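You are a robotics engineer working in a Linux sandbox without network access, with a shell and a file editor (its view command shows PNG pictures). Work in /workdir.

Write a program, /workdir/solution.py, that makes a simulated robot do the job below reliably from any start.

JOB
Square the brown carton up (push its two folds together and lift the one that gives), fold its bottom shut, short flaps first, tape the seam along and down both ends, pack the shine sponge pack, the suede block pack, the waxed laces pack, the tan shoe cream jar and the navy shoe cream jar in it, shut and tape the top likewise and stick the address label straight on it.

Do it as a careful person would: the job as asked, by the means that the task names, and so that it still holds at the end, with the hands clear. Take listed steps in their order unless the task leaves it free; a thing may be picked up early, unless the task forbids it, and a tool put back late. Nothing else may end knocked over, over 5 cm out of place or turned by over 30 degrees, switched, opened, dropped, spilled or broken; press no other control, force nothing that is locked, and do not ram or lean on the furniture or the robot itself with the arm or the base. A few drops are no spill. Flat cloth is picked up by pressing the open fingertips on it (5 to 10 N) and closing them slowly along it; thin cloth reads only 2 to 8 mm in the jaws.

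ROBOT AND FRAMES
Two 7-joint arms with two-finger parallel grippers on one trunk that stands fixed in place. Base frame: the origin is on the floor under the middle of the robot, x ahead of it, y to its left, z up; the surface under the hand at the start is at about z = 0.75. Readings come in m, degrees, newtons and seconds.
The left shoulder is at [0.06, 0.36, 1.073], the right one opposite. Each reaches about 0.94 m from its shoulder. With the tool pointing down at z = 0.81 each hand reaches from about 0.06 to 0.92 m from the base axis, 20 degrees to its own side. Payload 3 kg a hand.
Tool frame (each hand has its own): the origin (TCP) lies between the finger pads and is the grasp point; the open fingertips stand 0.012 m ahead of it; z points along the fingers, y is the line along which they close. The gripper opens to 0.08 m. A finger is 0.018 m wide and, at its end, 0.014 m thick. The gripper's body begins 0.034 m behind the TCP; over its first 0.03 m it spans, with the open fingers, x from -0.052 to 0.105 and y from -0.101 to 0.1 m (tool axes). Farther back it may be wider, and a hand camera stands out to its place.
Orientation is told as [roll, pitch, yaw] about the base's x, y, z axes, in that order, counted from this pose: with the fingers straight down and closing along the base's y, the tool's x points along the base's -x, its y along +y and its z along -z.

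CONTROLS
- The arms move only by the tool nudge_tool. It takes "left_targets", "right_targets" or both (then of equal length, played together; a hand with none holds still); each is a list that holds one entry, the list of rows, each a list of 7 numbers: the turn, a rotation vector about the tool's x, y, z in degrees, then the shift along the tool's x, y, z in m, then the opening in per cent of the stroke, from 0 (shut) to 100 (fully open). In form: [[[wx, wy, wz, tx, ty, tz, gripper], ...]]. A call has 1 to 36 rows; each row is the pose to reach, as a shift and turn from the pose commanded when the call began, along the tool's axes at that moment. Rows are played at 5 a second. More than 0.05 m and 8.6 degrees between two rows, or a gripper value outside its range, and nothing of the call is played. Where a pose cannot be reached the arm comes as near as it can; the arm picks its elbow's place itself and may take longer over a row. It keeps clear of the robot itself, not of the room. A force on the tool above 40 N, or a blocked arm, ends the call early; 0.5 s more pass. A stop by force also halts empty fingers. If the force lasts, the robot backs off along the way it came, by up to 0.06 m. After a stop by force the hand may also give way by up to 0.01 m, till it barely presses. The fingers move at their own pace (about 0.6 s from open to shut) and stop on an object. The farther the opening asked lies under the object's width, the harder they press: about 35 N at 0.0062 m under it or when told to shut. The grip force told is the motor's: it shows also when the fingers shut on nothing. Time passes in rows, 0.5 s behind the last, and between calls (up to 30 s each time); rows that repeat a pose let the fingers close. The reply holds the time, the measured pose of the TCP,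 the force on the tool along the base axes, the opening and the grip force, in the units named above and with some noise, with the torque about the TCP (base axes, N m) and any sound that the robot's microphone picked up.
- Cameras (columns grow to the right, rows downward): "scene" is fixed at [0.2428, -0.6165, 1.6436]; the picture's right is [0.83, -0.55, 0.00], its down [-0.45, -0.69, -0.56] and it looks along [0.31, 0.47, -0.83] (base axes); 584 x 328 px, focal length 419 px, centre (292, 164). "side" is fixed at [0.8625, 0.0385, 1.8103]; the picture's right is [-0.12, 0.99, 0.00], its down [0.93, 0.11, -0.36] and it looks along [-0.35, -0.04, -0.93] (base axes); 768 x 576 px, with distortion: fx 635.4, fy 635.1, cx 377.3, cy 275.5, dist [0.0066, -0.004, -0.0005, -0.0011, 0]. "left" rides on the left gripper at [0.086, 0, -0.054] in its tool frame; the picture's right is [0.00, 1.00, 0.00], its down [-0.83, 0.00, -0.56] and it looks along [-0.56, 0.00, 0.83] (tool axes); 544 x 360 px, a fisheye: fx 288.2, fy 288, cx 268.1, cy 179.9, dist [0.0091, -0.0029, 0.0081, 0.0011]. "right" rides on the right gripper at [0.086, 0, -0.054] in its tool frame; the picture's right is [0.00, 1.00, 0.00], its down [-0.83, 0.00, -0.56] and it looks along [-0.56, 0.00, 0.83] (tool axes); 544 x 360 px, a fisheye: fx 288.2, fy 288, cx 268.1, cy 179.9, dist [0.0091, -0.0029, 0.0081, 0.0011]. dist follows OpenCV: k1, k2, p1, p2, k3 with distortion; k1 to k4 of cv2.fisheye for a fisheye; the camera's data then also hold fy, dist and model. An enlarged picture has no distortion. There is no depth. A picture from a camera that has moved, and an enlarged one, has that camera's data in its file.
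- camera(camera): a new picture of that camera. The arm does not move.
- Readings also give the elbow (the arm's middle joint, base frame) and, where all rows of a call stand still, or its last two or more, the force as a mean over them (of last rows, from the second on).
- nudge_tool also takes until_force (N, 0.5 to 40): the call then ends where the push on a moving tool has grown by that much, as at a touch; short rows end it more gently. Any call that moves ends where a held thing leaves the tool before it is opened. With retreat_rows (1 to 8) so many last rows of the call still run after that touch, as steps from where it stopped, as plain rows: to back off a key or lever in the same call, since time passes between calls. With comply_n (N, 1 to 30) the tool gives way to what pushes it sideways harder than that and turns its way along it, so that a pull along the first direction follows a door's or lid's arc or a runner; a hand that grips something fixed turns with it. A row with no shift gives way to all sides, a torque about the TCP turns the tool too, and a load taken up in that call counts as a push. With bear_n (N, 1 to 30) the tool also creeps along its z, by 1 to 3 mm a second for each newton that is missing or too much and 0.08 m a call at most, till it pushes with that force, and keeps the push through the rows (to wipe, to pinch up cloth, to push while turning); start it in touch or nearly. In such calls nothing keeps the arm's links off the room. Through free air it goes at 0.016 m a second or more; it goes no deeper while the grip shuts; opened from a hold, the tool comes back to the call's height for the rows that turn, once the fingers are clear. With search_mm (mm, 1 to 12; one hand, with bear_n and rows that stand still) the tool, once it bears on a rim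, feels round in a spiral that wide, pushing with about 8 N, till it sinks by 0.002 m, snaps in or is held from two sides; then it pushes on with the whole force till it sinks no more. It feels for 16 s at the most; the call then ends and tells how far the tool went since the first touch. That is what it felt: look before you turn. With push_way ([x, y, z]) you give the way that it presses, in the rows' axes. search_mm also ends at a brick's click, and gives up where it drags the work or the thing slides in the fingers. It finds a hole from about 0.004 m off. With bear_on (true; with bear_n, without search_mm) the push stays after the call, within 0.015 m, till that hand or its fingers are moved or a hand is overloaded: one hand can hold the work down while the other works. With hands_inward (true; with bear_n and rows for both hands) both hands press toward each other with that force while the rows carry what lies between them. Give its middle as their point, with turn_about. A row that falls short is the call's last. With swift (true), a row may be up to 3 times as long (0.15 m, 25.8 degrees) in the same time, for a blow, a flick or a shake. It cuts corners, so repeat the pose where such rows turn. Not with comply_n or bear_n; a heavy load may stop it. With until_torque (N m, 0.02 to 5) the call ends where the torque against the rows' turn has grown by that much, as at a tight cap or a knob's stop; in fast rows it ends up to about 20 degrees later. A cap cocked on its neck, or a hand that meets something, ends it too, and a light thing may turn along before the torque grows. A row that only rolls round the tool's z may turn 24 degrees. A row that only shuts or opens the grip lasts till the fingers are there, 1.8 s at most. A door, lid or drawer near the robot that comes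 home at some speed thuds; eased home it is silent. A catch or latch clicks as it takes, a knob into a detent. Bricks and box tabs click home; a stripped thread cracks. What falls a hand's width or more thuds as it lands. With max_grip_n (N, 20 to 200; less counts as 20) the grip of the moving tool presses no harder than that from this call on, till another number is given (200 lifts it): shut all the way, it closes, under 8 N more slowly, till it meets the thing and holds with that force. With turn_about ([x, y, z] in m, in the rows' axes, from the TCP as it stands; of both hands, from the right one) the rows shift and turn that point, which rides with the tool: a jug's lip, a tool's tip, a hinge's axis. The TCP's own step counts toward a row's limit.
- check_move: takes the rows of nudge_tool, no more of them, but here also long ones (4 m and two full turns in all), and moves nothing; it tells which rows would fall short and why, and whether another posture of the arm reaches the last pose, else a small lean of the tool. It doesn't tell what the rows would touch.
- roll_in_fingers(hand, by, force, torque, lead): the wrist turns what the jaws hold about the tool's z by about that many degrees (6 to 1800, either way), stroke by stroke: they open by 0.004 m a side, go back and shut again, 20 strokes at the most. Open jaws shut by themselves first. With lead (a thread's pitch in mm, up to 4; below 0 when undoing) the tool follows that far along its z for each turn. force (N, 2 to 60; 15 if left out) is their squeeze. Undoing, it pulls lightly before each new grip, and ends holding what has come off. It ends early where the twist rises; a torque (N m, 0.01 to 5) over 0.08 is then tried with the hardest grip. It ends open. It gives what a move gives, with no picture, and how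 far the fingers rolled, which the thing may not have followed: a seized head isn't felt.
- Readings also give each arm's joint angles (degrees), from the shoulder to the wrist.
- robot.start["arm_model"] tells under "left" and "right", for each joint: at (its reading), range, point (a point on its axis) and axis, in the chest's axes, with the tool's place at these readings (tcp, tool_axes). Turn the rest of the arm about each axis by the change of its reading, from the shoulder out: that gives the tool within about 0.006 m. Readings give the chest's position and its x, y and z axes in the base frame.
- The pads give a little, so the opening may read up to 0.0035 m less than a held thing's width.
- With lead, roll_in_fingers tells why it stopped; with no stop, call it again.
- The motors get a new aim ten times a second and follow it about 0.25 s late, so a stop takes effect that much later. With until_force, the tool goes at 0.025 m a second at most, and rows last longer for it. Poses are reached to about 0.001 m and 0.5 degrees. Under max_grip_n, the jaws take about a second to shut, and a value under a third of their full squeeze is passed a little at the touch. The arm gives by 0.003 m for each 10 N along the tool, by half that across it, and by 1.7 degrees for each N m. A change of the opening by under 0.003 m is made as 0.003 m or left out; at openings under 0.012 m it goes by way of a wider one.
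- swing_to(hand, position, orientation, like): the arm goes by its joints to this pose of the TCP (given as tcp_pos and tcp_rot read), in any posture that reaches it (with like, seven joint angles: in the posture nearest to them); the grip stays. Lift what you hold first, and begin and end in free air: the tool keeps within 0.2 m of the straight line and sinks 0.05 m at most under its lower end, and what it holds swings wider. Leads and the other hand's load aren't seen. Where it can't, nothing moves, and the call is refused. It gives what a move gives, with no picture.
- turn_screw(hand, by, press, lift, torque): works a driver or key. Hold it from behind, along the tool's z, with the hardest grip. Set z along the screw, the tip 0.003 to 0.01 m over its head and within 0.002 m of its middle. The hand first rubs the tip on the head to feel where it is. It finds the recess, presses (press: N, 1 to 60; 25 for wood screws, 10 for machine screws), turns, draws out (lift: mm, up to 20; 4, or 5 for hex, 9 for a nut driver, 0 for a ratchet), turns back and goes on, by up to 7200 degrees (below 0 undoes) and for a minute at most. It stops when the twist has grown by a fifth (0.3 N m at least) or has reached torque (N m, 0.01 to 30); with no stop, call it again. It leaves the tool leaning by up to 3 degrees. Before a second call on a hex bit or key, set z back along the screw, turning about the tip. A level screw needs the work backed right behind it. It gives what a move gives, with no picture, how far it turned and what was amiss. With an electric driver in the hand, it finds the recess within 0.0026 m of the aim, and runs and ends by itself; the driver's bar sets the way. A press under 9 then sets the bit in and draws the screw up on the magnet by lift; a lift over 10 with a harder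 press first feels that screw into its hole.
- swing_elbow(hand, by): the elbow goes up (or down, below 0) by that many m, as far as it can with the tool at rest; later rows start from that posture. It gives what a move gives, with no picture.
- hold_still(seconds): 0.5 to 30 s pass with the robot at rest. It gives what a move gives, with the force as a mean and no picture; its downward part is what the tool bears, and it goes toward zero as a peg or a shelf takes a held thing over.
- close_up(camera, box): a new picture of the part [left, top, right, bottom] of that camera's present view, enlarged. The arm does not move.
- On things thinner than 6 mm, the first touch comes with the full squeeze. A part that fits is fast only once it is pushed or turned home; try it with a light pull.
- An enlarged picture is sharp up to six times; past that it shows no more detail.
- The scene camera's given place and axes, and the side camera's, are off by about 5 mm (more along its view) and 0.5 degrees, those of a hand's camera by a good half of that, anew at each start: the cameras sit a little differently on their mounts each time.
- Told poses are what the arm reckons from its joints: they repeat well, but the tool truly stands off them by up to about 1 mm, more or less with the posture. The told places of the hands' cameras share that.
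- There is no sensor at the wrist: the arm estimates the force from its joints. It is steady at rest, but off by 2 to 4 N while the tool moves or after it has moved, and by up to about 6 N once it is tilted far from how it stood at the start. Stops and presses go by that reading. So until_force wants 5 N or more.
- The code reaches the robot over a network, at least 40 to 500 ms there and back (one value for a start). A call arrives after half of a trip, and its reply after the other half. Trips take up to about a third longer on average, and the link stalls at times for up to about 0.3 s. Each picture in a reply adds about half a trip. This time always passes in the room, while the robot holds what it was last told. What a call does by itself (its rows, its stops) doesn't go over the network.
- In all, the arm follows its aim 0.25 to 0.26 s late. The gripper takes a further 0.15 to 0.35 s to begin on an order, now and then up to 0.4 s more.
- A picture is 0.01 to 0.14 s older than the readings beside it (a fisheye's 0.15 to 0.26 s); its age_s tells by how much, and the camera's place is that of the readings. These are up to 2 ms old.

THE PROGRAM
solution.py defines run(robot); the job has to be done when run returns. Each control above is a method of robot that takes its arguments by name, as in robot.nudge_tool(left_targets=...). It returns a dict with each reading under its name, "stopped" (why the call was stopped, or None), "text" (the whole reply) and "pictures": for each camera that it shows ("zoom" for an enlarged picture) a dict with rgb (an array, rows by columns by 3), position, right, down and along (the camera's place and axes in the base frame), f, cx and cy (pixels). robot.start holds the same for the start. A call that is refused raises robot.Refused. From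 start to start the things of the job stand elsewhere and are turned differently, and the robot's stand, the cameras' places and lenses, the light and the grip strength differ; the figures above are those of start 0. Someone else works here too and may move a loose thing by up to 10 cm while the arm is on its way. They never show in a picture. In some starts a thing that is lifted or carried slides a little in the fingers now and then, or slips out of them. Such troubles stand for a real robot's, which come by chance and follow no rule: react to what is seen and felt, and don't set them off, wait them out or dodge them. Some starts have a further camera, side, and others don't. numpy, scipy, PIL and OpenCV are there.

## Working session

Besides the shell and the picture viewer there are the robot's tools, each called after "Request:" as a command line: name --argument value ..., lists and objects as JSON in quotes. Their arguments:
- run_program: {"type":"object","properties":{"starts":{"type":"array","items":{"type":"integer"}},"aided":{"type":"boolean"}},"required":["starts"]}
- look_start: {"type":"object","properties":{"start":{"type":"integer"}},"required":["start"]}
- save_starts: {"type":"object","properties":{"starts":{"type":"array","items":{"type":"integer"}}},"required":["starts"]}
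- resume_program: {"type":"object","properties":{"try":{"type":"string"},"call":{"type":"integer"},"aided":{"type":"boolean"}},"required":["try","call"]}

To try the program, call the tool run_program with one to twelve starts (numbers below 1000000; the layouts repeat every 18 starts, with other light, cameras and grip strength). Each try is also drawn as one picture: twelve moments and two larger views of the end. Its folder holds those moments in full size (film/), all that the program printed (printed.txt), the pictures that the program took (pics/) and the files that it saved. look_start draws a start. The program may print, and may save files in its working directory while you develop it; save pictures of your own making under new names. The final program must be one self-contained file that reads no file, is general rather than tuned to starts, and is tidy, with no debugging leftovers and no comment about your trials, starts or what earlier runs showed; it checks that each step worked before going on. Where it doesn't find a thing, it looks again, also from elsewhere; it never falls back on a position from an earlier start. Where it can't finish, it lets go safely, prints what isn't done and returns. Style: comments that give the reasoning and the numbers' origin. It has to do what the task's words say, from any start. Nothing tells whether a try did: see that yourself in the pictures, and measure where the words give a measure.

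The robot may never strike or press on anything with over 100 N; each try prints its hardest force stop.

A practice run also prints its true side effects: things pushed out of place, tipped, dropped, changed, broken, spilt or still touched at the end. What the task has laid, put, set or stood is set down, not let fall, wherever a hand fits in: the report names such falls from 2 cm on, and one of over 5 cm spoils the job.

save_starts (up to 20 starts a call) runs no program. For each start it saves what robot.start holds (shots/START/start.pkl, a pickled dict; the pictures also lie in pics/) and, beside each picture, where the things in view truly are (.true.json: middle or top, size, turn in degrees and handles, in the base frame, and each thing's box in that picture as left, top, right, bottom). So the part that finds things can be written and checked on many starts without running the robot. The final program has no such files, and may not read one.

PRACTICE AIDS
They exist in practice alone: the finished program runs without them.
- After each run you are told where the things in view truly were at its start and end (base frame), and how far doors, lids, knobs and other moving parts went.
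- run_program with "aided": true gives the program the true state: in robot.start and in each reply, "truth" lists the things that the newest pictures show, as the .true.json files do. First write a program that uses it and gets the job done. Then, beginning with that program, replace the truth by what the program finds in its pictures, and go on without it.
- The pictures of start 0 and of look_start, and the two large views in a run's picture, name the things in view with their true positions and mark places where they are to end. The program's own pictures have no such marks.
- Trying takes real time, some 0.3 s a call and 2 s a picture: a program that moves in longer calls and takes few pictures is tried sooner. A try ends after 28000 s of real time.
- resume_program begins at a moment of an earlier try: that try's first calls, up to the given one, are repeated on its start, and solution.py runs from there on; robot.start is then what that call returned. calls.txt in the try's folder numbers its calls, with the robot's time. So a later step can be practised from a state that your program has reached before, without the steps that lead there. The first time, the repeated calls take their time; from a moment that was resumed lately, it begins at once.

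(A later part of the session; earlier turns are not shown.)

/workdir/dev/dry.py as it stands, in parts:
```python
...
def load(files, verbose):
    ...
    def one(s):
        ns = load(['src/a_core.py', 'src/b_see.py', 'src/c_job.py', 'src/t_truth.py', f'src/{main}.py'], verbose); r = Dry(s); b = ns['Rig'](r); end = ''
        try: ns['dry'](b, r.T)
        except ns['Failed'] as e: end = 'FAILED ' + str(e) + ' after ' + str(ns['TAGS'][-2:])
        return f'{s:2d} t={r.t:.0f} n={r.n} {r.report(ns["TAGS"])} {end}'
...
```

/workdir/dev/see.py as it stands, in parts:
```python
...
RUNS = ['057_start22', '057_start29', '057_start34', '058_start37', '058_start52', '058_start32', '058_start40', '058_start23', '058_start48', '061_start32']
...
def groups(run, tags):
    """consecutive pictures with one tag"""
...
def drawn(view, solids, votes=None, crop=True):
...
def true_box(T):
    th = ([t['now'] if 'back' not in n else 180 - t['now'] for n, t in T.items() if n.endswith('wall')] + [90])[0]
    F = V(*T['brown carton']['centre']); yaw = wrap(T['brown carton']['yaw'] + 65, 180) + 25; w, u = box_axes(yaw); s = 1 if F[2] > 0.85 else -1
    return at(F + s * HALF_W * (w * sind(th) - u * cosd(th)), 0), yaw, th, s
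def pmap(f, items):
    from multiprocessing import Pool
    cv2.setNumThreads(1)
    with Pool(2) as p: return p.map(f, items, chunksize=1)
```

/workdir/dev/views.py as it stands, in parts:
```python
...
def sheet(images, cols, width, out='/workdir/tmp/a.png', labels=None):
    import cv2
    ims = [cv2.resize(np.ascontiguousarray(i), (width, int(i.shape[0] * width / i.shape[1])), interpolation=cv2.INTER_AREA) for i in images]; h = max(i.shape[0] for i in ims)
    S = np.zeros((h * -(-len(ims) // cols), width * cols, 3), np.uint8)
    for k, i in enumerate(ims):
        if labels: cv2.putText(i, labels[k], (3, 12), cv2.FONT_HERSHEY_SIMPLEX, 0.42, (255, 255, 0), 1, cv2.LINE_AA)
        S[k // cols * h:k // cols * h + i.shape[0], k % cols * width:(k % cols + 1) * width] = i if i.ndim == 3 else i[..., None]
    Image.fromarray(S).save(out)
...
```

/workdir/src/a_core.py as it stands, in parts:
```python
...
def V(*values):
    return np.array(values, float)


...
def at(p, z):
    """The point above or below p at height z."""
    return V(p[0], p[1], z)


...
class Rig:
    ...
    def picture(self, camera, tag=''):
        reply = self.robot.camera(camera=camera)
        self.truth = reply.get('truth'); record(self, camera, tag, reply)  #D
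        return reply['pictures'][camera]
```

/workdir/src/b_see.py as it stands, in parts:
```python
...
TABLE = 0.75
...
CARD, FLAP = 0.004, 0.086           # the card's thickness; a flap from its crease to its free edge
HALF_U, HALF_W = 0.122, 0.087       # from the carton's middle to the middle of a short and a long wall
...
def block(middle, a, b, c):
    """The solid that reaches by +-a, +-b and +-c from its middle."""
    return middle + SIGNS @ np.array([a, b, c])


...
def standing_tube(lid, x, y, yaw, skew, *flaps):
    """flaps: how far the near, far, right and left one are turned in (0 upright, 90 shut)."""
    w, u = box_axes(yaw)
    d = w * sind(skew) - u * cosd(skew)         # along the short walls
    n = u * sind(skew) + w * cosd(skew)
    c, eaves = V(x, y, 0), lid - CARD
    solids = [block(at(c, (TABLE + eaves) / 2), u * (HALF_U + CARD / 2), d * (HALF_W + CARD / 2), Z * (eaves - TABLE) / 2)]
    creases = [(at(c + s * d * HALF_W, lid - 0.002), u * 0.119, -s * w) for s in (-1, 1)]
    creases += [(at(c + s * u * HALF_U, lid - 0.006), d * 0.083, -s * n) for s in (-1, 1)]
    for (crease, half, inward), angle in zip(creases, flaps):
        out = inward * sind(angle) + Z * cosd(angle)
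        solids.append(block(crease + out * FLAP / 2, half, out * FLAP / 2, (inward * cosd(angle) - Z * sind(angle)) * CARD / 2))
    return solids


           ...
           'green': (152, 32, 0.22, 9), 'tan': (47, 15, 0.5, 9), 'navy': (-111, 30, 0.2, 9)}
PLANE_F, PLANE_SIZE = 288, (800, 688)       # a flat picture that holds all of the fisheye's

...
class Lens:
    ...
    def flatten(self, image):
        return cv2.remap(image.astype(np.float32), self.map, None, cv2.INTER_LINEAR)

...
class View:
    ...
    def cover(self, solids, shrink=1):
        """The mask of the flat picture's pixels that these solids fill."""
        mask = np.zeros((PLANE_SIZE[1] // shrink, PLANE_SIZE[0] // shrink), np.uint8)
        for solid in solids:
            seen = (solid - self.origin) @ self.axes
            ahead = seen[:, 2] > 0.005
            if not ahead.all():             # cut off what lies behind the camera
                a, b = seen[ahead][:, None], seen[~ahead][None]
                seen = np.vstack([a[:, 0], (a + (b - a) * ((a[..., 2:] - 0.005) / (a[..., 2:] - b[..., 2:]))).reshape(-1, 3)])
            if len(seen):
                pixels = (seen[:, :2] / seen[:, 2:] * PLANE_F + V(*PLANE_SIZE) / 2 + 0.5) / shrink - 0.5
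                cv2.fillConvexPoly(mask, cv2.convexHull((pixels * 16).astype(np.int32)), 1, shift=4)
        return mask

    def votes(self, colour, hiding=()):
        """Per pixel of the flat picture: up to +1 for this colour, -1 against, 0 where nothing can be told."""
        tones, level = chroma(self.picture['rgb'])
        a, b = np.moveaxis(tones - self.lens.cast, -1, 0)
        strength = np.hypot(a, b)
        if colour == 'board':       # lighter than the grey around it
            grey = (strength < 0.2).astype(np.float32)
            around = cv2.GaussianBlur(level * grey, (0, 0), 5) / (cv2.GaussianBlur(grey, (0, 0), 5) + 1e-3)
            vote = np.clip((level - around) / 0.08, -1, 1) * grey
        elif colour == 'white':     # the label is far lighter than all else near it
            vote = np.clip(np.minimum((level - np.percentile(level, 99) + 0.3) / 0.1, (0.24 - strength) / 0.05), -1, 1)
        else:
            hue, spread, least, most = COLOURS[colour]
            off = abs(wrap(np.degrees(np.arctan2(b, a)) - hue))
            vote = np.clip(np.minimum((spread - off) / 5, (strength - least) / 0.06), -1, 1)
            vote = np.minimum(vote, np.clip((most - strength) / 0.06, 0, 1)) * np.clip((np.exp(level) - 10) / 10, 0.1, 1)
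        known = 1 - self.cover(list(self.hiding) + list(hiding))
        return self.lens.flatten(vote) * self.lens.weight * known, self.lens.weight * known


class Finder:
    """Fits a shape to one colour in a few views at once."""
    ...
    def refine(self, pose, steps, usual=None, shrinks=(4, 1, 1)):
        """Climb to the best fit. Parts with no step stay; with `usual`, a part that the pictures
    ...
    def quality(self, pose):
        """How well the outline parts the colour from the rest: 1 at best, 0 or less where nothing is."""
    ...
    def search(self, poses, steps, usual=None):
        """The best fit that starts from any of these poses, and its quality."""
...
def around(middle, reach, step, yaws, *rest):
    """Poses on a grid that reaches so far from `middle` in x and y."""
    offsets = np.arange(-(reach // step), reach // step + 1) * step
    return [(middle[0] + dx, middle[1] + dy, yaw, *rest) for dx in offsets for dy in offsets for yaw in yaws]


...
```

View /workdir/tmp/a.png

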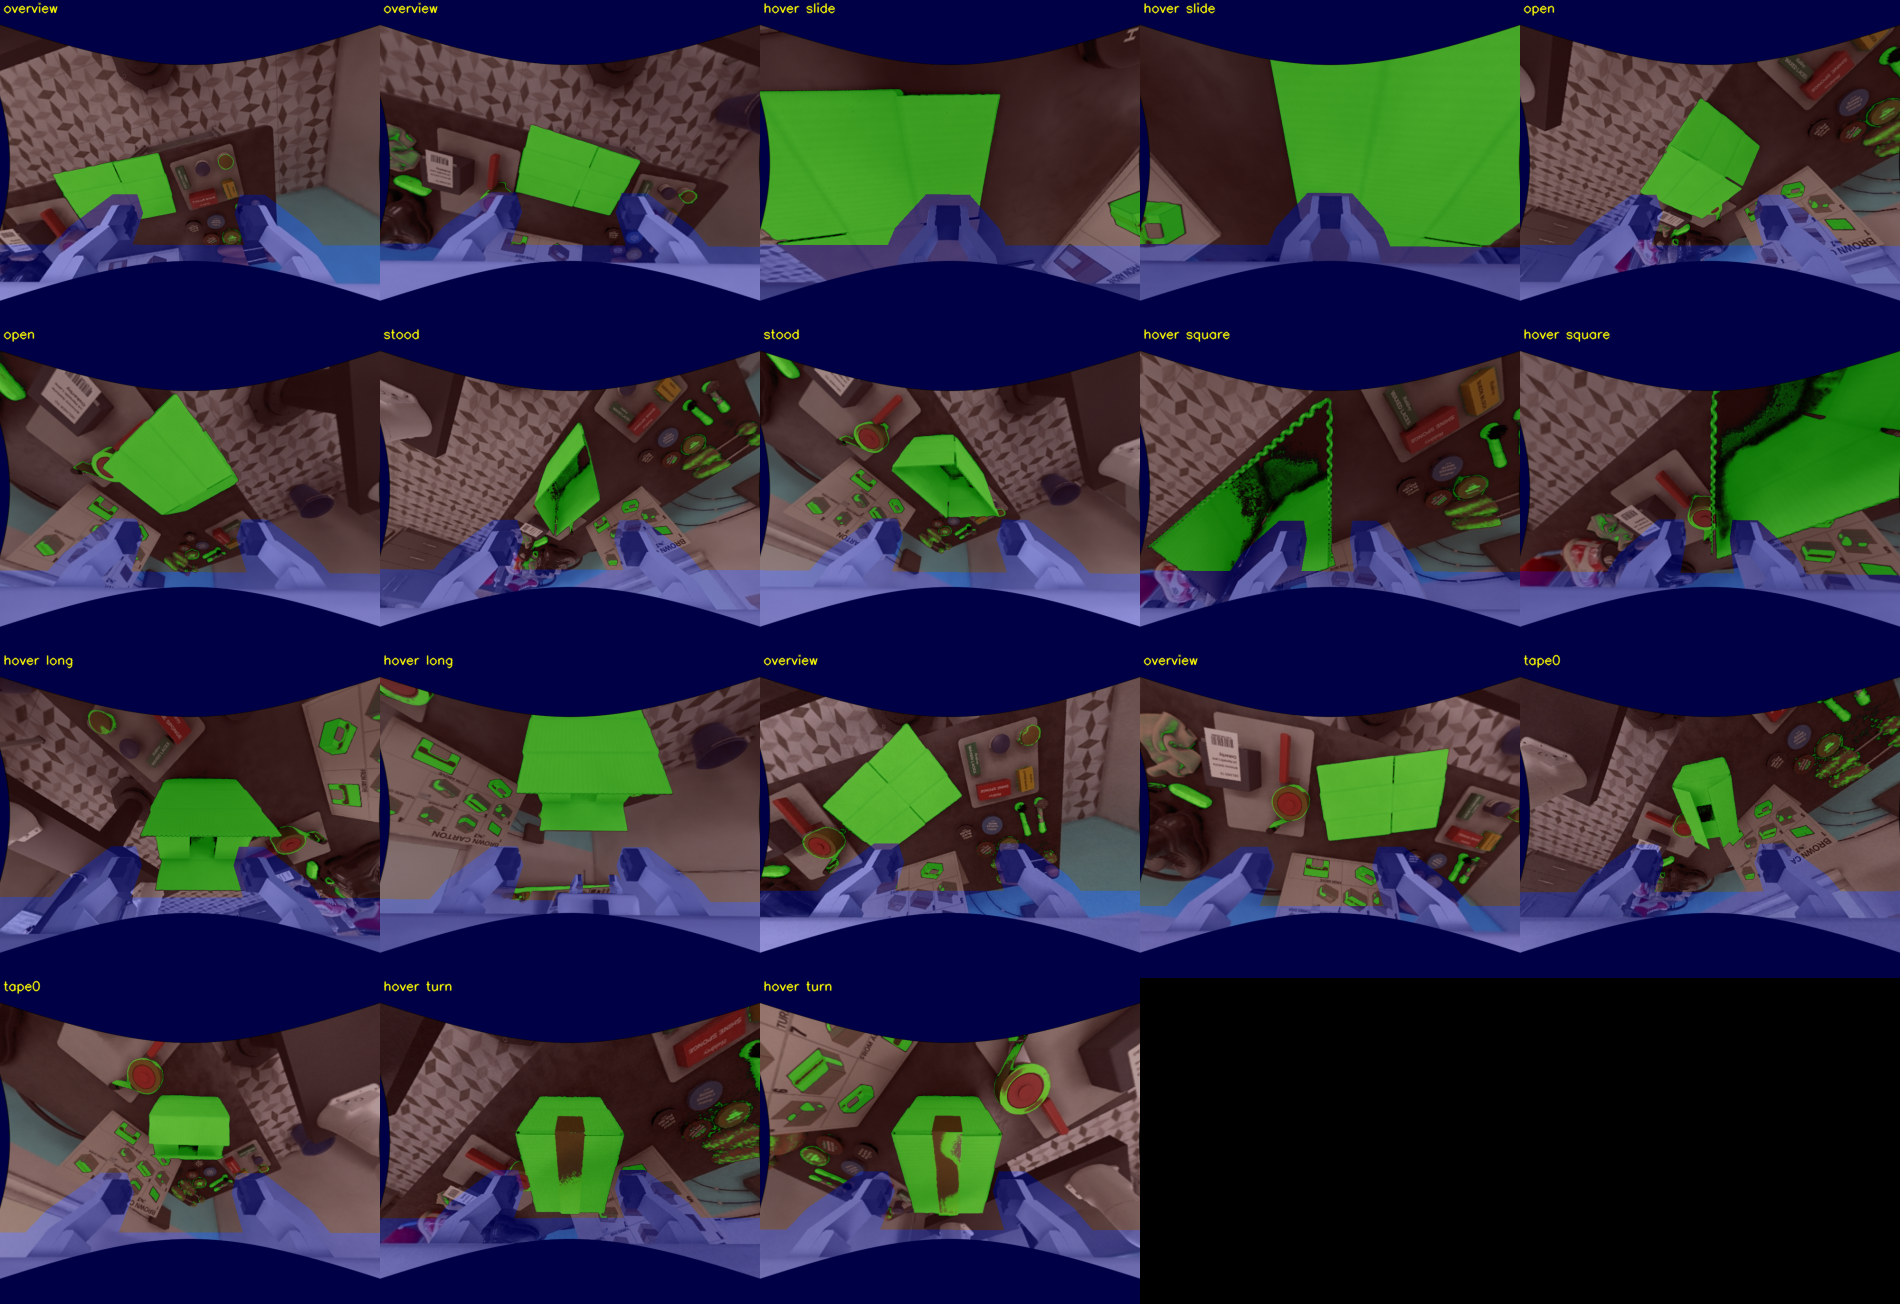

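```bash
cd /workdir; cat > tmp/p2.py <<'E'
import sys; sys.path.insert(0, '/workdir/dev')
from see import *
from functools import partial
U, F_ = LID_UPTURNED, LID_FILLED
ST = {'stood': (U, (0, 0, 0, 0), 0), 'squared': (U, (0, 0, 0, 0), 0), 'short': (U, (0, 0, 88, 88), 1), 'tape0': (U, (52, 52, 88, 88), 1), 'tape1': (U, (90, 90, 90, 90), 1), 'turned': (U, (90,) * 4, 1),
      'flipped': (F_, (0, 0, 0, 0), 1), 'splayed': (F_, (-45, 0, 0, 0), 1), 'packed': (F_, (-45, 0, 0, 0), 1), 'yawed': (F_, (-45, 0, 0, 0), 1), 'short2': (F_, (-45, 0, 88, 88), 1), 'top0': (F_, (52, 52, 88, 88), 1), 'top1': (F_, (90,) * 4, 1), 'laid': (F_, (90,) * 4, 1), 'end': (F_, (90,) * 4, 1)}
def one(r):
    out = []; rng = np.random.default_rng(1)
    for tag, vs, T in groups(r, tuple(ST) + ('flat', 'slid', 'open')):
        t = time.time(); off = rng.uniform(-0.07, 0.07, 2)
        if tag in ST:
            lid, flaps, _ = ST[tag]; c, yaw, th, s = true_box(T)
            if r.startswith('057') and tag in ('splayed', 'packed', 'short2'): flaps = (-45, -45) + flaps[2:]
            F = Finder(vs, 'card', partial(standing_tube, lid)); sk = 55 if tag == 'stood' else 90
            p, q = F.search(around(c[:2] + off, 0.12, 0.03, (yaw - 18, yaw + 2, yaw + 22), sk, *flaps), (0.015, 0.015, 6, 5 * (tag in ('stood', 'squared')), 0, 0, 0, 0))
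            p = F.refine(p, (0.004, 0.004, 2, 3 * (tag in ('stood', 'squared')), 8, 8, 8, 8), V(np.nan, np.nan, np.nan, sk, *flaps), (4, 1, 1)); q = F.quality(p)
            tf = [next((t['now'] for n, t in T.items() if k in n and ('bottom' if lid == U else 'top') in n), np.nan) for k in (('front', 'back', 'right', 'left') if lid == U else ('back', 'front', 'right', 'left'))]
            e = np.r_[(p[:2] - c[:2]) * 1000, p[2] - yaw, p[3] - th, p[4:] - tf]
        else:
            if 'brown carton' not in T: continue
            th = ([t['now'] if 'back' not in n else 180 - t['now'] for n, t in T.items() if n.endswith('wall')])[0]; c = V(*T['brown carton']['centre']); yaw = T['brown carton']['yaw'] + 90
            F = Finder(vs, 'card', lying_tube); sk = 46 if tag == 'open' else 2
            p, q = F.search(around(c[:2] + off, 0.12, 0.04, (-20, 0, 20), sk), (0.02, 0.02, 6, 6 * (tag == 'open')))
            e = np.r_[(p[:2] - c[:2]) * 1000, p[2] - yaw, p[3] - th]
        out.append((tag, r, e, q, time.time() - t, [cv2.resize(drawn(v, F.shape(*p)), (260, 260), interpolation=cv2.INTER_AREA) for v in vs]))
    return out
R = sum(pmap(one, RUNS), []); pickle.dump(R, open('/workdir/tmp/p2.pkl', 'wb'))
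for tag in ('flat', 'slid', 'open') + tuple(ST):
    E = np.array([o[2] for o in R if o[0] == tag]); Q = [o[3] for o in R if o[0] == tag]
    if len(E): print(f'{tag:8s} n{len(E)} mean', np.nanmean(E, 0).round(1), 'max', np.nanmax(abs(E), 0).round(1), 'q', round(min(Q), 2), round(max(Q), 2), 't', round(np.mean([o[4] for o in R if o[0] == tag]), 1))
E
time python3 tmp/p2.py 2>&1 | sed -E 's/ +/ /g'
```

```text
flat n9 mean [ 0.3 -0.4 -0.3 0. ] max [1.1 1.5 0.6 0. ] q 0.74 0.84 t 0.1
slid n10 mean [-61.6 -3.5 -4.5 0. ] max [112.6 41.1 23.6 0. ] q 0.75 0.82 t 0.1
open n9 mean [ 1.2 -0.2 0.4 1.1] max [4.2 2.5 0.6 1.9] q 0.73 0.8 t 0.1
stood n9 mean [-0.8 2.2 -0.4 0.5 1.5 -0.3 1.1 2.1] max [2.2 4.1 0.8 0.7 3.5 2.5 2.6 4.1] q 0.72 0.8 t 0.4
squared n9 mean [ 2.1 -0. -0. 0. 0.1 1.8 2.1 0.8] max [4.4 1.6 0.9 1.1 3. 3.4 3. 1.8] q 0.72 0.77 t 0.4
short n8 mean [ 1.4 0.4 0. -0. -0.3 1.7 -2.4 -3.6] max [3.6 1.3 0.6 0.5 2.4 2.1 5.2 6.4] q 0.68 0.74 t 0.3
tape0 n8 mean [ 0.4 -0.6 -0.1 0.6 2.8 0.2 -0.6 -0.2] max [3.5 2.5 0.9 1.1 5.2 3.5 2. 2.5] q 0.66 0.76 t 0.3
tape1 n8 mean [ 1. -0.6 -0.1 0.7 -2.4 -4.3 1.4 0.9] max [3.1 1.8 0.8 1.1 8.8 9.6 5.2 2.5] q 0.66 0.72 t 0.3
turned n8 mean [-0.3 0.4 0.1 0.7 0.7 -0.1 -0.9 -0.8] max [2.4 1.5 0.8 1.1 2.7 1.9 1.9 2.2] q 0.7 0.79 t 0.3
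flipped n9 mean [-0.3 -2. 0.1 0.7 2.3 -0.9 -0.1 2.1] max [3.5 3.3 1. 1.1 5.4 3.5 4.2 4.7] q 0.71 0.81 t 0.3
splayed n4 mean [ 3.8 -0.9 0.4 0.7 -0.6 0.4 0.1 0.7] max [5.4 1.7 0.8 1.1 1.5 2.5 3.3 2.2] q 0.68 0.78 t 0.3
packed n3 mean [ 3.9 -1.6 0.3 0.7 -0.1 -1. 0.6 0.4] max [5.9 3.1 0.6 1.1 1.3 2.8 3.1 1.8] q 0.68 0.77 t 0.3
yawed n4 mean [ 4.8 -1.6 0.2 0.7 -0.8 1.5 2. -0.2] max [6.1 2.8 0.7 1.1 1.1 2.4 2.6 0.8] q 0.68 0.77 t 0.3
short2 n3 mean [ 3. -2.2 0.1 0.7 -0.6 0.1 -0.9 -4.2] max [3.7 2.9 0.4 1.1 1. 1.6 1.2 7.5] q 0.69 0.76 t 0.3
top0 n3 mean [ 3.1 -2.5 -0.3 0.7 0.3 0.1 -0.9 -2.9] max [4.4 3.2 0.9 1.1 2.8 0.9 2.5 6. ] q 0.7 0.75 t 0.3
top1 n3 mean [ 3.7 -2.6 0.3 0.7 -3.5 -3.7 0.9 1. ] max [4.4 3.6 0.5 1.1 9.8 7.2 5.5 6.5] q 0.64 0.69 t 0.3
laid n3 mean [ 3.1 -2.3 0. 0.7 -4.1 -3.8 0.7 0.4] max [ 3.6 3.4 0.4 1.1 11.1 8.8 3.1 5.5] q 0.6 0.67 t 0.3
end n3 mean [ 3.3 -2.7 -0. 0.7 0. -3.4 0.3 -0.1] max [4.5 3.6 0.7 1.1 1.6 8.8 2.3 3.2] q 0.57 0.66 t 0.3
real	0m22.709s
user	0m39.035s
sys	0m0.772s
```

```bash
cd /workdir; python3 - <<'E'
s = open('src/b_see.py').read()
s = s.replace("""    solids = [block(at(c, (TABLE + eaves) / 2), u * (HALF_U + CARD / 2), d * (HALF_W + CARD / 2), Z * (eaves - TABLE) / 2)]
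""", """    solids = [np.vstack([block(at(c, (TABLE + eaves) / 2), u * (HALF_U + k) - u * 0.0005, d * (HALF_W - k) - d * 0.0005, Z * (eaves - TABLE) / 2)
                         for k in (CARD / 2, -CARD / 2)])]
""")
s = s.replace("return self.lens.flatten(vote) * self.lens.weight * known,", "return self.lens.flatten(cv2.GaussianBlur(vote, (0, 0), 1.2)) * self.lens.weight * known,")
s = s.replace("""                cv2.fillConvexPoly(mask""", """                out = pixels - pixels.mean(0)       # the drawing adds half a pixel all round
                pixels -= out * RIM / (np.hypot(*out.T)[:, None] + 1)
                cv2.fillConvexPoly(mask""").replace("PLANE_F, PLANE_SIZE = 288, (800, 688)", "RIM = 0.6\nPLANE_F, PLANE_SIZE = 288, (800, 688)")
open('src/b_see.py', 'w').write(s)
s = open('tmp/p2.py').read()
s = s.replace("            if 'brown carton' not in T: continue\n", "            if not any('brown carton' in v.picture['T'] for v in vs): continue\n")
open('tmp/p2.py', 'w').write(s)
E
python3 tmp/p2.py 2>&1 | sed -E 's/ +/ /g'; python3 - <<'E'
import pickle, sys; sys.path.insert(0, '/workdir/dev'); import views, numpy as np
R = pickle.load(open('/workdir/tmp/p2.pkl', 'rb'))
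for r in sorted({o[1] for o in R}): print(r, np.mean([o[2][:4] for o in R if o[1] == r], 0).round(1), np.std([o[2][:4] for o in R if o[1] == r], 0).round(1))
S = [o for o in R if o[1] in ('061_start32', '058_start32') and o[0] in ('open', 'stood', 'short', 'tape0', 'tape1', 'yawed', 'top1', 'slid', 'flat')]
views.sheet([cv for o in S for cv in o[5]], 6, 300, labels=[o[0] for o in S for _ in o[5]])
E
```

```text
flat n2 mean [-0.8 0.5 -0.3 0. ] max [1.7 0.6 0.4 0. ] q 0.72 0.74 t 0.1
open n9 mean [ 1. -0.5 0.4 1.3] max [4.2 2.9 0.6 1.7] q 0.7 0.74 t 0.1
stood n9 mean [-1.7 1.2 -0.5 0.6 2.8 -0.9 1.9 0.7] max [2.7 3.7 0.8 0.9 5.6 3.6 3.7 2.4] q 0.67 0.74 t 0.5
squared n9 mean [-0.5 -0.7 -0.4 0.5 1.2 0.3 0.9 1.5] max [2.8 1.7 0.7 1.4 2. 1. 1.4 3. ] q 0.67 0.72 t 0.5
short n8 mean [ 0.1 -0.8 -0.1 -0. 0.7 0.3 -2. -3. ] max [2.3 1.4 0.4 0.5 1.4 1. 3.4 5.8] q 0.66 0.71 t 0.4
tape0 n8 mean [-0.2 -0.4 -0.3 0.6 1.2 -0.6 -0.7 -0.8] max [2.8 2.2 0.9 1.1 2.5 2.3 2.3 2.7] q 0.64 0.72 t 0.4
tape1 n8 mean [-0. -0.2 -0.3 0.7 -4. -4. 1. 0.5] max [ 1.7 1.4 1.1 1.1 9.8 10.1 2.8 2.2] q 0.62 0.7 t 0.4
turned n8 mean [-1. -0.1 0. 0.7 0.2 -0.8 -0.5 -0.5] max [2.1 1.7 0.9 1.1 1.8 2.1 1.4 1.1] q 0.65 0.73 t 0.4
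flipped n9 mean [-1.3 -1.6 0. 0.7 2.5 -1.8 -1. 1.8] max [3.3 2.6 0.7 1.1 5.1 5.2 4.8 4.1] q 0.66 0.75 t 0.4
splayed n4 mean [ 3.2 -0.9 0.3 0.7 -0.3 0. -0.1 0.7] max [4.1 2.1 0.6 1.1 1.3 2.2 3.2 1.8] q 0.64 0.71 t 0.4
packed n3 mean [ 3.5 -0.8 0.1 0.7 -0.5 -0.2 -0.3 0.7] max [4.7 2.4 0.5 1.1 1.6 2.2 3.6 1.1] q 0.64 0.72 t 0.4
yawed n4 mean [ 2.7 -2.1 -0.1 0.7 0.2 0.4 0.9 0.6] max [3.8 3.2 0.7 1.1 0.6 1.3 1.3 1.6] q 0.63 0.71 t 0.4
short2 n3 mean [ 2.8 -2.1 -0. 0.7 -0.3 0. -2.3 -4. ] max [3.6 2.4 0.3 1.1 0.7 1. 3.5 7. ] q 0.66 0.7 t 0.4
top0 n3 mean [ 2.8 -2.8 -0.2 0.7 0.2 -0.2 -1.3 -2.9] max [4.4 3.2 0.7 1.1 1.5 1.2 3.7 4.8] q 0.65 0.71 t 0.4
top1 n3 mean [ 3. -2.3 -0. 0.7 -7.1 -5.9 1.3 -0.2] max [ 4.4 3. 0.6 1.1 12.3 9.6 4.6 3.2] q 0.59 0.66 t 0.4
laid n3 mean [ 2.4 -2.4 -0.1 0.7 -6.7 -5.7 -0.4 0.2] max [ 3.5 2.9 0.6 1.1 12.8 10.8 2.2 2. ] q 0.56 0.64 t 0.4
end n3 mean [ 2.5 -2.2 -0. 0.7 -6.8 -6. 0.9 0.3] max [ 3.4 3.1 0.4 1.1 12.7 10.9 1.5 4.2] q 0.56 0.64 t 0.4
057_start22 [ 0.1 -1.1  0.2  0.9] [2.2 1.5 0.3 0.3]
057_start29 [ 2.1 -1.5 -0.1  0.7] [2.1 0.9 0.4 0.3]
057_start34 [-0.4 -0.6 -0.1  0.7] [2.  1.  0.5 0.4]
058_start23 [-1.2 -1.  -0.2  0.5] [0.7 1.  0.4 0.4]
058_start32 [ 1.4 -0.9 -0.3  0.5] [1.8 1.2 0.4 0.5]
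058_start37 [-0.6  0.6 -0.3  0.9] [1.2 0.9 0.4 0.3]
058_start40 [-0.9  0.4 -0.2  0.6] [1.  1.1 0.3 0.4]
058_start48 [1.  0.2 0.1 0.5] [1.  1.5 0.4 0.6]
058_start52 [-0.7 -0.9 -0.4  0.7] [1.  0.8 0.4 0.4]
061_start32 [ 2.  -1.3 -0.4  0.3] [1.  1.3 0.2 0. ]
```

View /workdir/tmp/a.png

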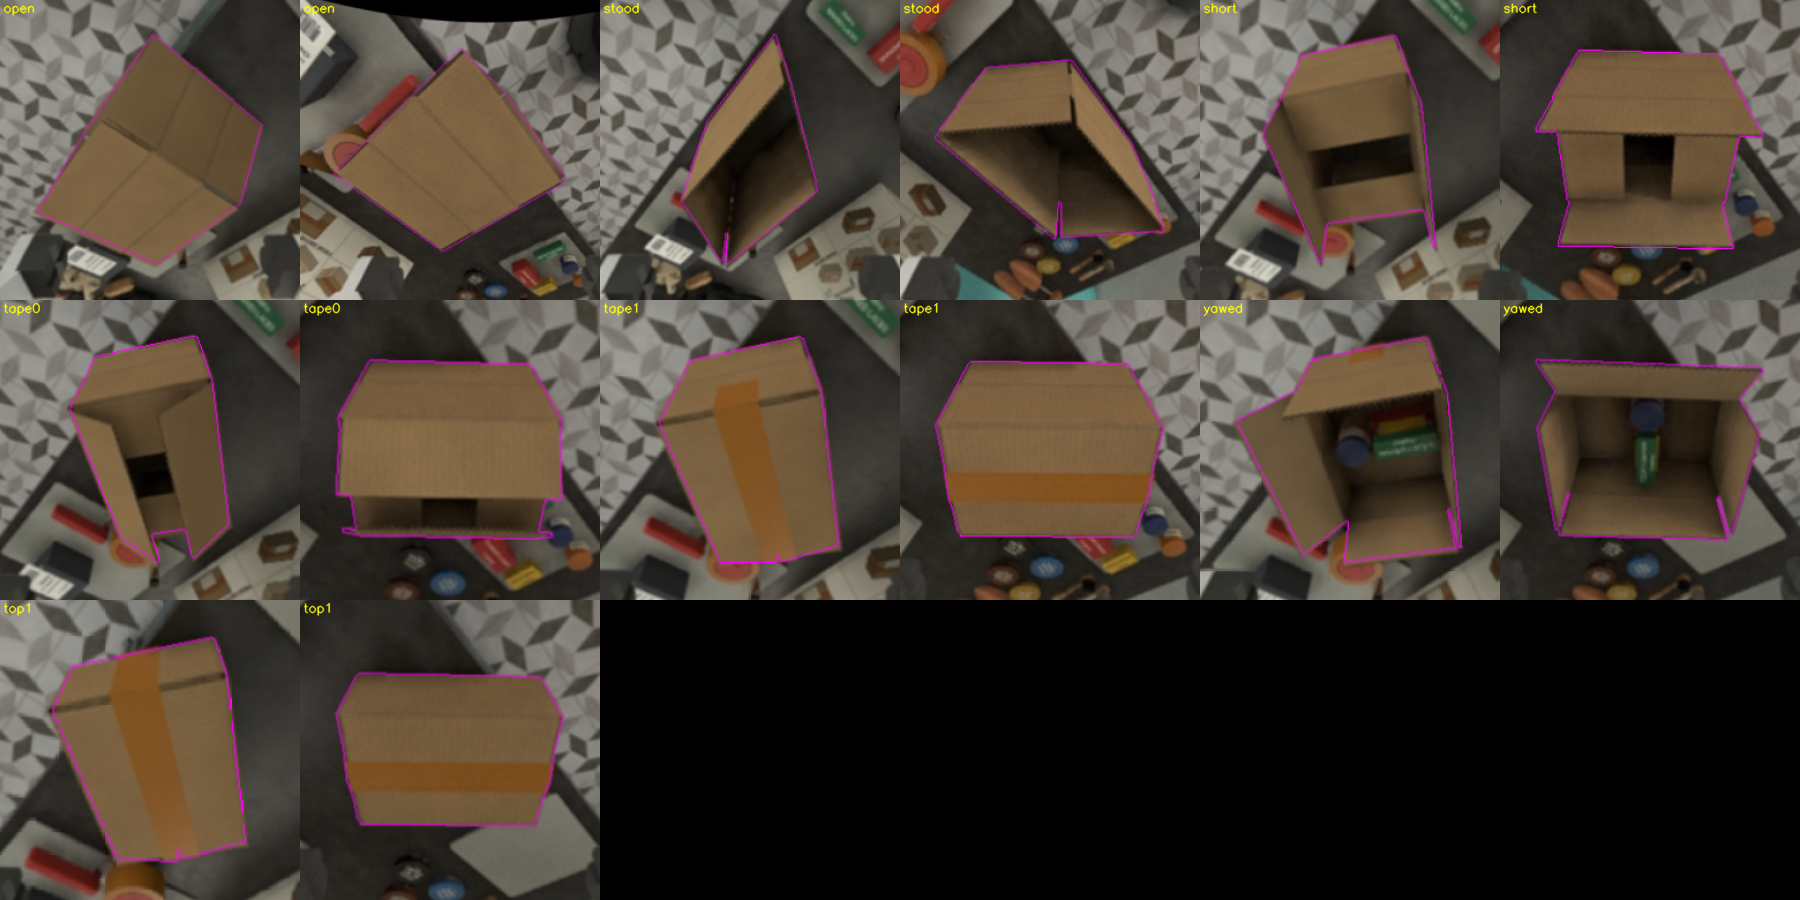

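```bash
cd /workdir; ls; ls src dev; wc -l src/*; cat src/a_core.py
```

```text
__pycache__
dev
log.txt
pics
runs
shots
solution.py
src
start0
tmp
dev:
ak.py
b.sh
base.py
cam.py
dry.py
e1.py
e10.py
e11.py
e12.py
e13.py
e14.py
e15.py
e16.py
e17.py
e18.py
e19.py
e2.py
e20.py
e21.py
e22.py
e23.py
e24.py
e25.py
e26.py
e27.py
e28.py
e3.py
e4.py
e5.py
e6.py
e7.py
e8.py
e9.py
gun.py
job.py
kin.py
last.sh
logs.sh
mont.py
see.py
sweep.py
views.py

src:
a_core.py
b_see.py
c_job.py
dbg.py
m1.py
m2.py
m3.py
m4.py
t_truth.py
  265 src/a_core.py
  278 src/b_see.py
  398 src/c_job.py
   49 src/dbg.py
   94 src/m1.py
   30 src/m2.py
  119 src/m3.py
   12 src/m4.py
   29 src/t_truth.py
 1274 total
import itertools
import math

import cv2
import numpy as np
from scipy import ndimage, optimize
from scipy.spatial.transform import Rotation


# ---------------------------------------------------------------------------------------------
# Small geometry helpers (metres and degrees, base frame)
# ---------------------------------------------------------------------------------------------

def V(*values):
    return np.array(values, float)


X, Y, Z = np.eye(3)
DOWN = np.diag([-1.0, 1.0, -1.0])       # tool axes at roll = pitch = yaw = 0


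def sind(a):
    return math.sin(math.radians(a))


def cosd(a):
    return math.cos(math.radians(a))


def norm(v):
    return float(np.linalg.norm(v))


def unit(v):
    return np.asarray(v, float) / np.linalg.norm(v)


def ramp(v, lo, hi):
    """0 below lo, 1 above hi, linear between."""
    return min(1.0, max(0.0, (v - lo) / (hi - lo)))


def wrap(a, period=360.0):
    return (a + period / 2) % period - period / 2


def heading(yaw):
    return V(cosd(yaw), sind(yaw), 0)


def at(p, z):
    """The point above or below p at height z."""
    return V(p[0], p[1], z)


def rot(axis, deg):
    return Rotation.from_rotvec(unit(axis) * math.radians(deg)).as_matrix()


def angle_between(A, B):
    return math.degrees(Rotation.from_matrix(A.T @ B).magnitude())


def hand(fingers, camera):
    """Tool axes with the fingers along `fingers` and the camera's side (tool x) toward `camera`."""
    z = unit(fingers)
    x = unit(camera - z * (camera @ z))
    return np.column_stack([x, np.cross(z, x), z])


def leaning(toward, deg):
    """Direction of the fingers when the wrist leans by deg from upright toward `toward`."""
    return -toward * sind(deg) - Z * cosd(deg)


# ---------------------------------------------------------------------------------------------
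# The arms
# ---------------------------------------------------------------------------------------------

HANDS = ('left', 'right')
SIDE = {'left': 1, 'right': -1}
SHOULDER = {h: V(0.06, 0.36 * SIDE[h], 1.073) for h in HANDS}
# Link vectors as they follow from robot.start['arm_model']; the left arm reads joints 1, 3, 5, 7 mirrored.
UPPER_ARM, FOREARM, WRIST_TO_TCP = V(0.0825, 0, 0.316), V(-0.0825, 0, 0.384), V(-0.088, 0, 0.2071)
JOINT_SIGN = {'left': V(-1, 1, -1, 1, -1, 1, -1), 'right': np.ones(7)}
JOINT_RANGE = V((-164, 164), (-99, 99), (-164, 164), (6, 174), (-164, 164), (-33, 179), (-209, 119))
TIP = 0.012             # fingertips ahead of the TCP
FINGER_HALF = 0.009     # half a finger's width (tool x)
FINGER_THICK = 0.014    # a finger's thickness at its end (tool y)


def Ry(a):
    return V((math.cos(a), 0, math.sin(a)), (0, 1, 0), (-math.sin(a), 0, math.cos(a)))


def Rz(a):
    return V((math.cos(a), -math.sin(a), 0), (math.sin(a), math.cos(a), 0), (0, 0, 1))


def postures(h, p, R, swivel):
    """The joint angles that reach a pose with the elbow at this swivel (0 is elbow up, 90 is out
    to its side). For each angle of joint 7 the wrist and the elbow follow in closed form; the
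    angles sought are those at which the axes of joints 5 and 6 come out square to each other."""
    a, b = norm(UPPER_ARM), norm(FOREARM)
    bend = [math.atan2(v[0], v[2]) for v in (UPPER_ARM, FOREARM)]

    def links(q7):
        R6 = R @ Rz(-q7)
        reach = p - R6 @ WRIST_TO_TCP - SHOULDER[h]
        far = norm(reach)
        if not 0.15 < far < a + b - 0.002:
            return None
        along = reach / far
        up = unit(Z - along * along[2])
        out = up * cosd(swivel) - SIDE[h] * np.cross(along, up) * sind(swivel)
        rise = math.acos((a * a + far * far - b * b) / (2 * a * far))
        upper, axis = along * math.cos(rise) + out * math.sin(rise), np.cross(out, along)
        R3 = np.column_stack([np.cross(axis, upper), axis, upper]) @ Ry(-bend[0])
        q4 = math.acos((far * far - a * a - b * b) / (2 * a * b)) + bend[0] - bend[1]
        return R3, q4, (R3 @ Ry(q4)).T @ R6

    grid = np.radians(np.arange(-210.0, 211.0, 4.0))
    skew = [found and found[2][2, 1] for found in map(links, grid)]
    for i in range(len(grid) - 1):
        if skew[i] is None or skew[i + 1] is None or skew[i] * skew[i + 1] > 0:
            continue
        q7 = grid[i] + (grid[i + 1] - grid[i]) * skew[i] / (skew[i] - skew[i + 1])
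        R3, q4, W = links(q7)
        for s in (1, -1):
            q = [math.atan2(s * R3[1, 2], s * R3[0, 2]), s * math.acos(np.clip(R3[2, 2], -1, 1)),
                 math.atan2(s * R3[2, 1], -s * R3[2, 0]), q4, math.atan2(-W[0, 1], W[1, 1]),
                 math.atan2(-W[2, 0], W[2, 2]), q7]
            q = np.degrees(q) * JOINT_SIGN[h]
            if np.all(q > JOINT_RANGE[:, 0] + 4) and np.all(q < JOINT_RANGE[:, 1] - 4) and abs(q[0]) < 140:
                yield q


class Failed(Exception):
    """A step did not work; the text says what is left undone."""


class Blocked(Failed):
    """A move was stopped or fell short."""


class Rig:
    """Keeps the pose last commanded for each hand and turns base-frame poses into rows."""

    def __init__(self, robot):
        self.robot = robot
        self.last = robot.start
        self.p, self.R, self.g = {}, {}, {}
        for h in HANDS:
            self.sync(h)
            self.g[h] = min(100.0, self.width(h) / 0.0008)

    def pos(self, h):
        return V(*self.last[h + '_tcp_pos'])

    def axes(self, h):
        return Rotation.from_euler('xyz', self.last[h + '_tcp_rot'], degrees=True).as_matrix() @ DOWN

    def force(self, h):
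        return V(*self.last[h + '_ft_force'])

    def torque(self, h):
        return V(*self.last[h + '_torque'])

    def width(self, h):
        return self.last[h + '_grip_width']

    def sync(self, h):
        self.p[h], self.R[h] = self.pos(h), self.axes(h)

    def wait(self, seconds):
        self.last = self.robot.hold_still(seconds=seconds)

    def play(self, paths, **options):
        """One nudge_tool call. Returns why it stopped, which only a guarded move may."""
        rows = {h + '_targets': [[[float(v) for v in np.r_[
            np.degrees(Rotation.from_matrix(self.R[h].T @ R).as_rotvec()), self.R[h].T @ (p - self.p[h]), g]]
            for p, R, g in path]] for h, path in paths.items()}
        self.last = self.robot.nudge_tool(**rows, **options)
        self.moved = tuple(paths)  #D
        stopped = self.last['stopped']
        short = False
        for h, path in paths.items():
            self.p[h], self.R[h], self.g[h] = path[-1]
            # A loaded arm gives way (0.003 m per 10 N, 1.7 degrees per N m); more than that is a miss.
            miss = norm(self.pos(h) - self.p[h]) - 0.0004 * norm(self.force(h))
            turn_miss = angle_between(self.axes(h), self.R[h]) - 2 * norm(self.torque(h))
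            if stopped or 'bear_n' in options:
                self.sync(h)
            elif miss > 0.005 or turn_miss > 3:
                log(f'MISS {h} {miss:.4f} {turn_miss:.1f}', [l[:200] for l in self.last['text'].split('\n') if 'short' in l])  #D
                self.sync(h)
                short = short or miss > 0.015 or turn_miss > 6
        if short or (stopped and 'until_force' not in options):
            show(self, 'BLOCKED')  #D
            raise Blocked(f'a move did not get through ({stopped or "it fell short"})')
        return stopped

    def go(self, left=None, right=None, step=0.04, turn=7.0, hold=0, **options):
        """Move one hand or both in step through waypoints (position, axes, opening); None keeps a
        part. step and turn are the most that one row (0.2 s) may do; hold repeats the last row."""
        ways = {h: w if isinstance(w, list) else [w] for h, w in zip(HANDS, (left, right)) if w is not None}
        now = {h: (self.p[h], self.R[h], self.g[h]) for h in ways}
        paths = {h: [] for h in ways}
        for i in range(max(len(w) for w in ways.values())):
            goal, spin, count = {}, {}, 1
            for h, way in ways.items():
                given = tuple(way[min(i, len(way) - 1)]) + (None, None)
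                goal[h] = tuple(old if new is None else new for old, new in zip(now[h], given))
                spin[h] = Rotation.from_matrix(now[h][1].T @ goal[h][1]).as_rotvec()
                count = max(count, math.ceil(norm(goal[h][0] - now[h][0]) / step - 1e-6),
                            math.ceil(math.degrees(norm(spin[h])) / turn - 1e-6))
            for h in ways:
                for k in np.arange(1, count + 1) / count:
                    paths[h].append((now[h][0] + (goal[h][0] - now[h][0]) * k,
                                     now[h][1] @ Rotation.from_rotvec(spin[h] * k).as_matrix(), goal[h][2]))
            now = goal
        for path in paths.values():
            path += path[-1:] * hold
        for first in range(0, len(path), 36):
            stopped = self.play({h: rows[first:first + 36] for h, rows in paths.items()}, **options)
            if stopped:
                return stopped
        return None

    def swing(self, h, p, R, swivel, detour=True):
        """Go by the joints, in free air, into the posture with this swivel and the wrist bent the
        usual way: the moves that follow then stay clear of the joints' ends and of a straight wrist."""
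        found = [(abs(off) + 2 * max(0, 15 - q[5]) + max(0, 10 - q[1]), q)
                 for off in (0, -8, 8, -16, 16, -30, 30, -45) for q in postures(h, p, R, swivel + off)]
        if not found:
            raise Blocked('a pose is out of reach')
        like = min(found, key=lambda f: f[0])[1]
        rpy = Rotation.from_matrix(R @ DOWN.T).as_euler('xyz', degrees=True)
        try:
            self.last = self.robot.swing_to(hand=h, position=p.tolist(), orientation=rpy.tolist(), like=like.tolist())
        except self.robot.Refused as why:
            log('REFUSED', h, p.round(3), like.round(), self.last[h + '_joint angles'], why)  #D
            if not detour:
                raise Blocked(f'a swing was refused ({why})')
            self.swing(h, PARK[h] + Z * 0.1, DOWN, 50, False)
            return self.swing(h, p, R, swivel, False)
        self.moved = (h,)  #D
        self.p[h], self.R[h] = p, R
        if self.last['stopped'] or norm(self.pos(h) - p) > 0.01:
            self.sync(h)
            show(self, 'SWING')  #D
            raise Blocked('a swing did not get through')

    def elbow(self, h, joint2):
        """With the tool at rest, raise or lower the elbow till joint 2 reads about this (90 is level)."""
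        by = UPPER_ARM[2] * (cosd(joint2) - cosd(abs(self.last[h + '_joint angles'][1])))
        if abs(by) > 0.012:
            self.last = self.robot.swing_elbow(hand=h, by=by)
            self.moved = (h,)  #D

    def picture(self, camera, tag=''):
        reply = self.robot.camera(camera=camera)
        self.truth = reply.get('truth'); record(self, camera, tag, reply)  #D
        return reply['pictures'][camera]
```

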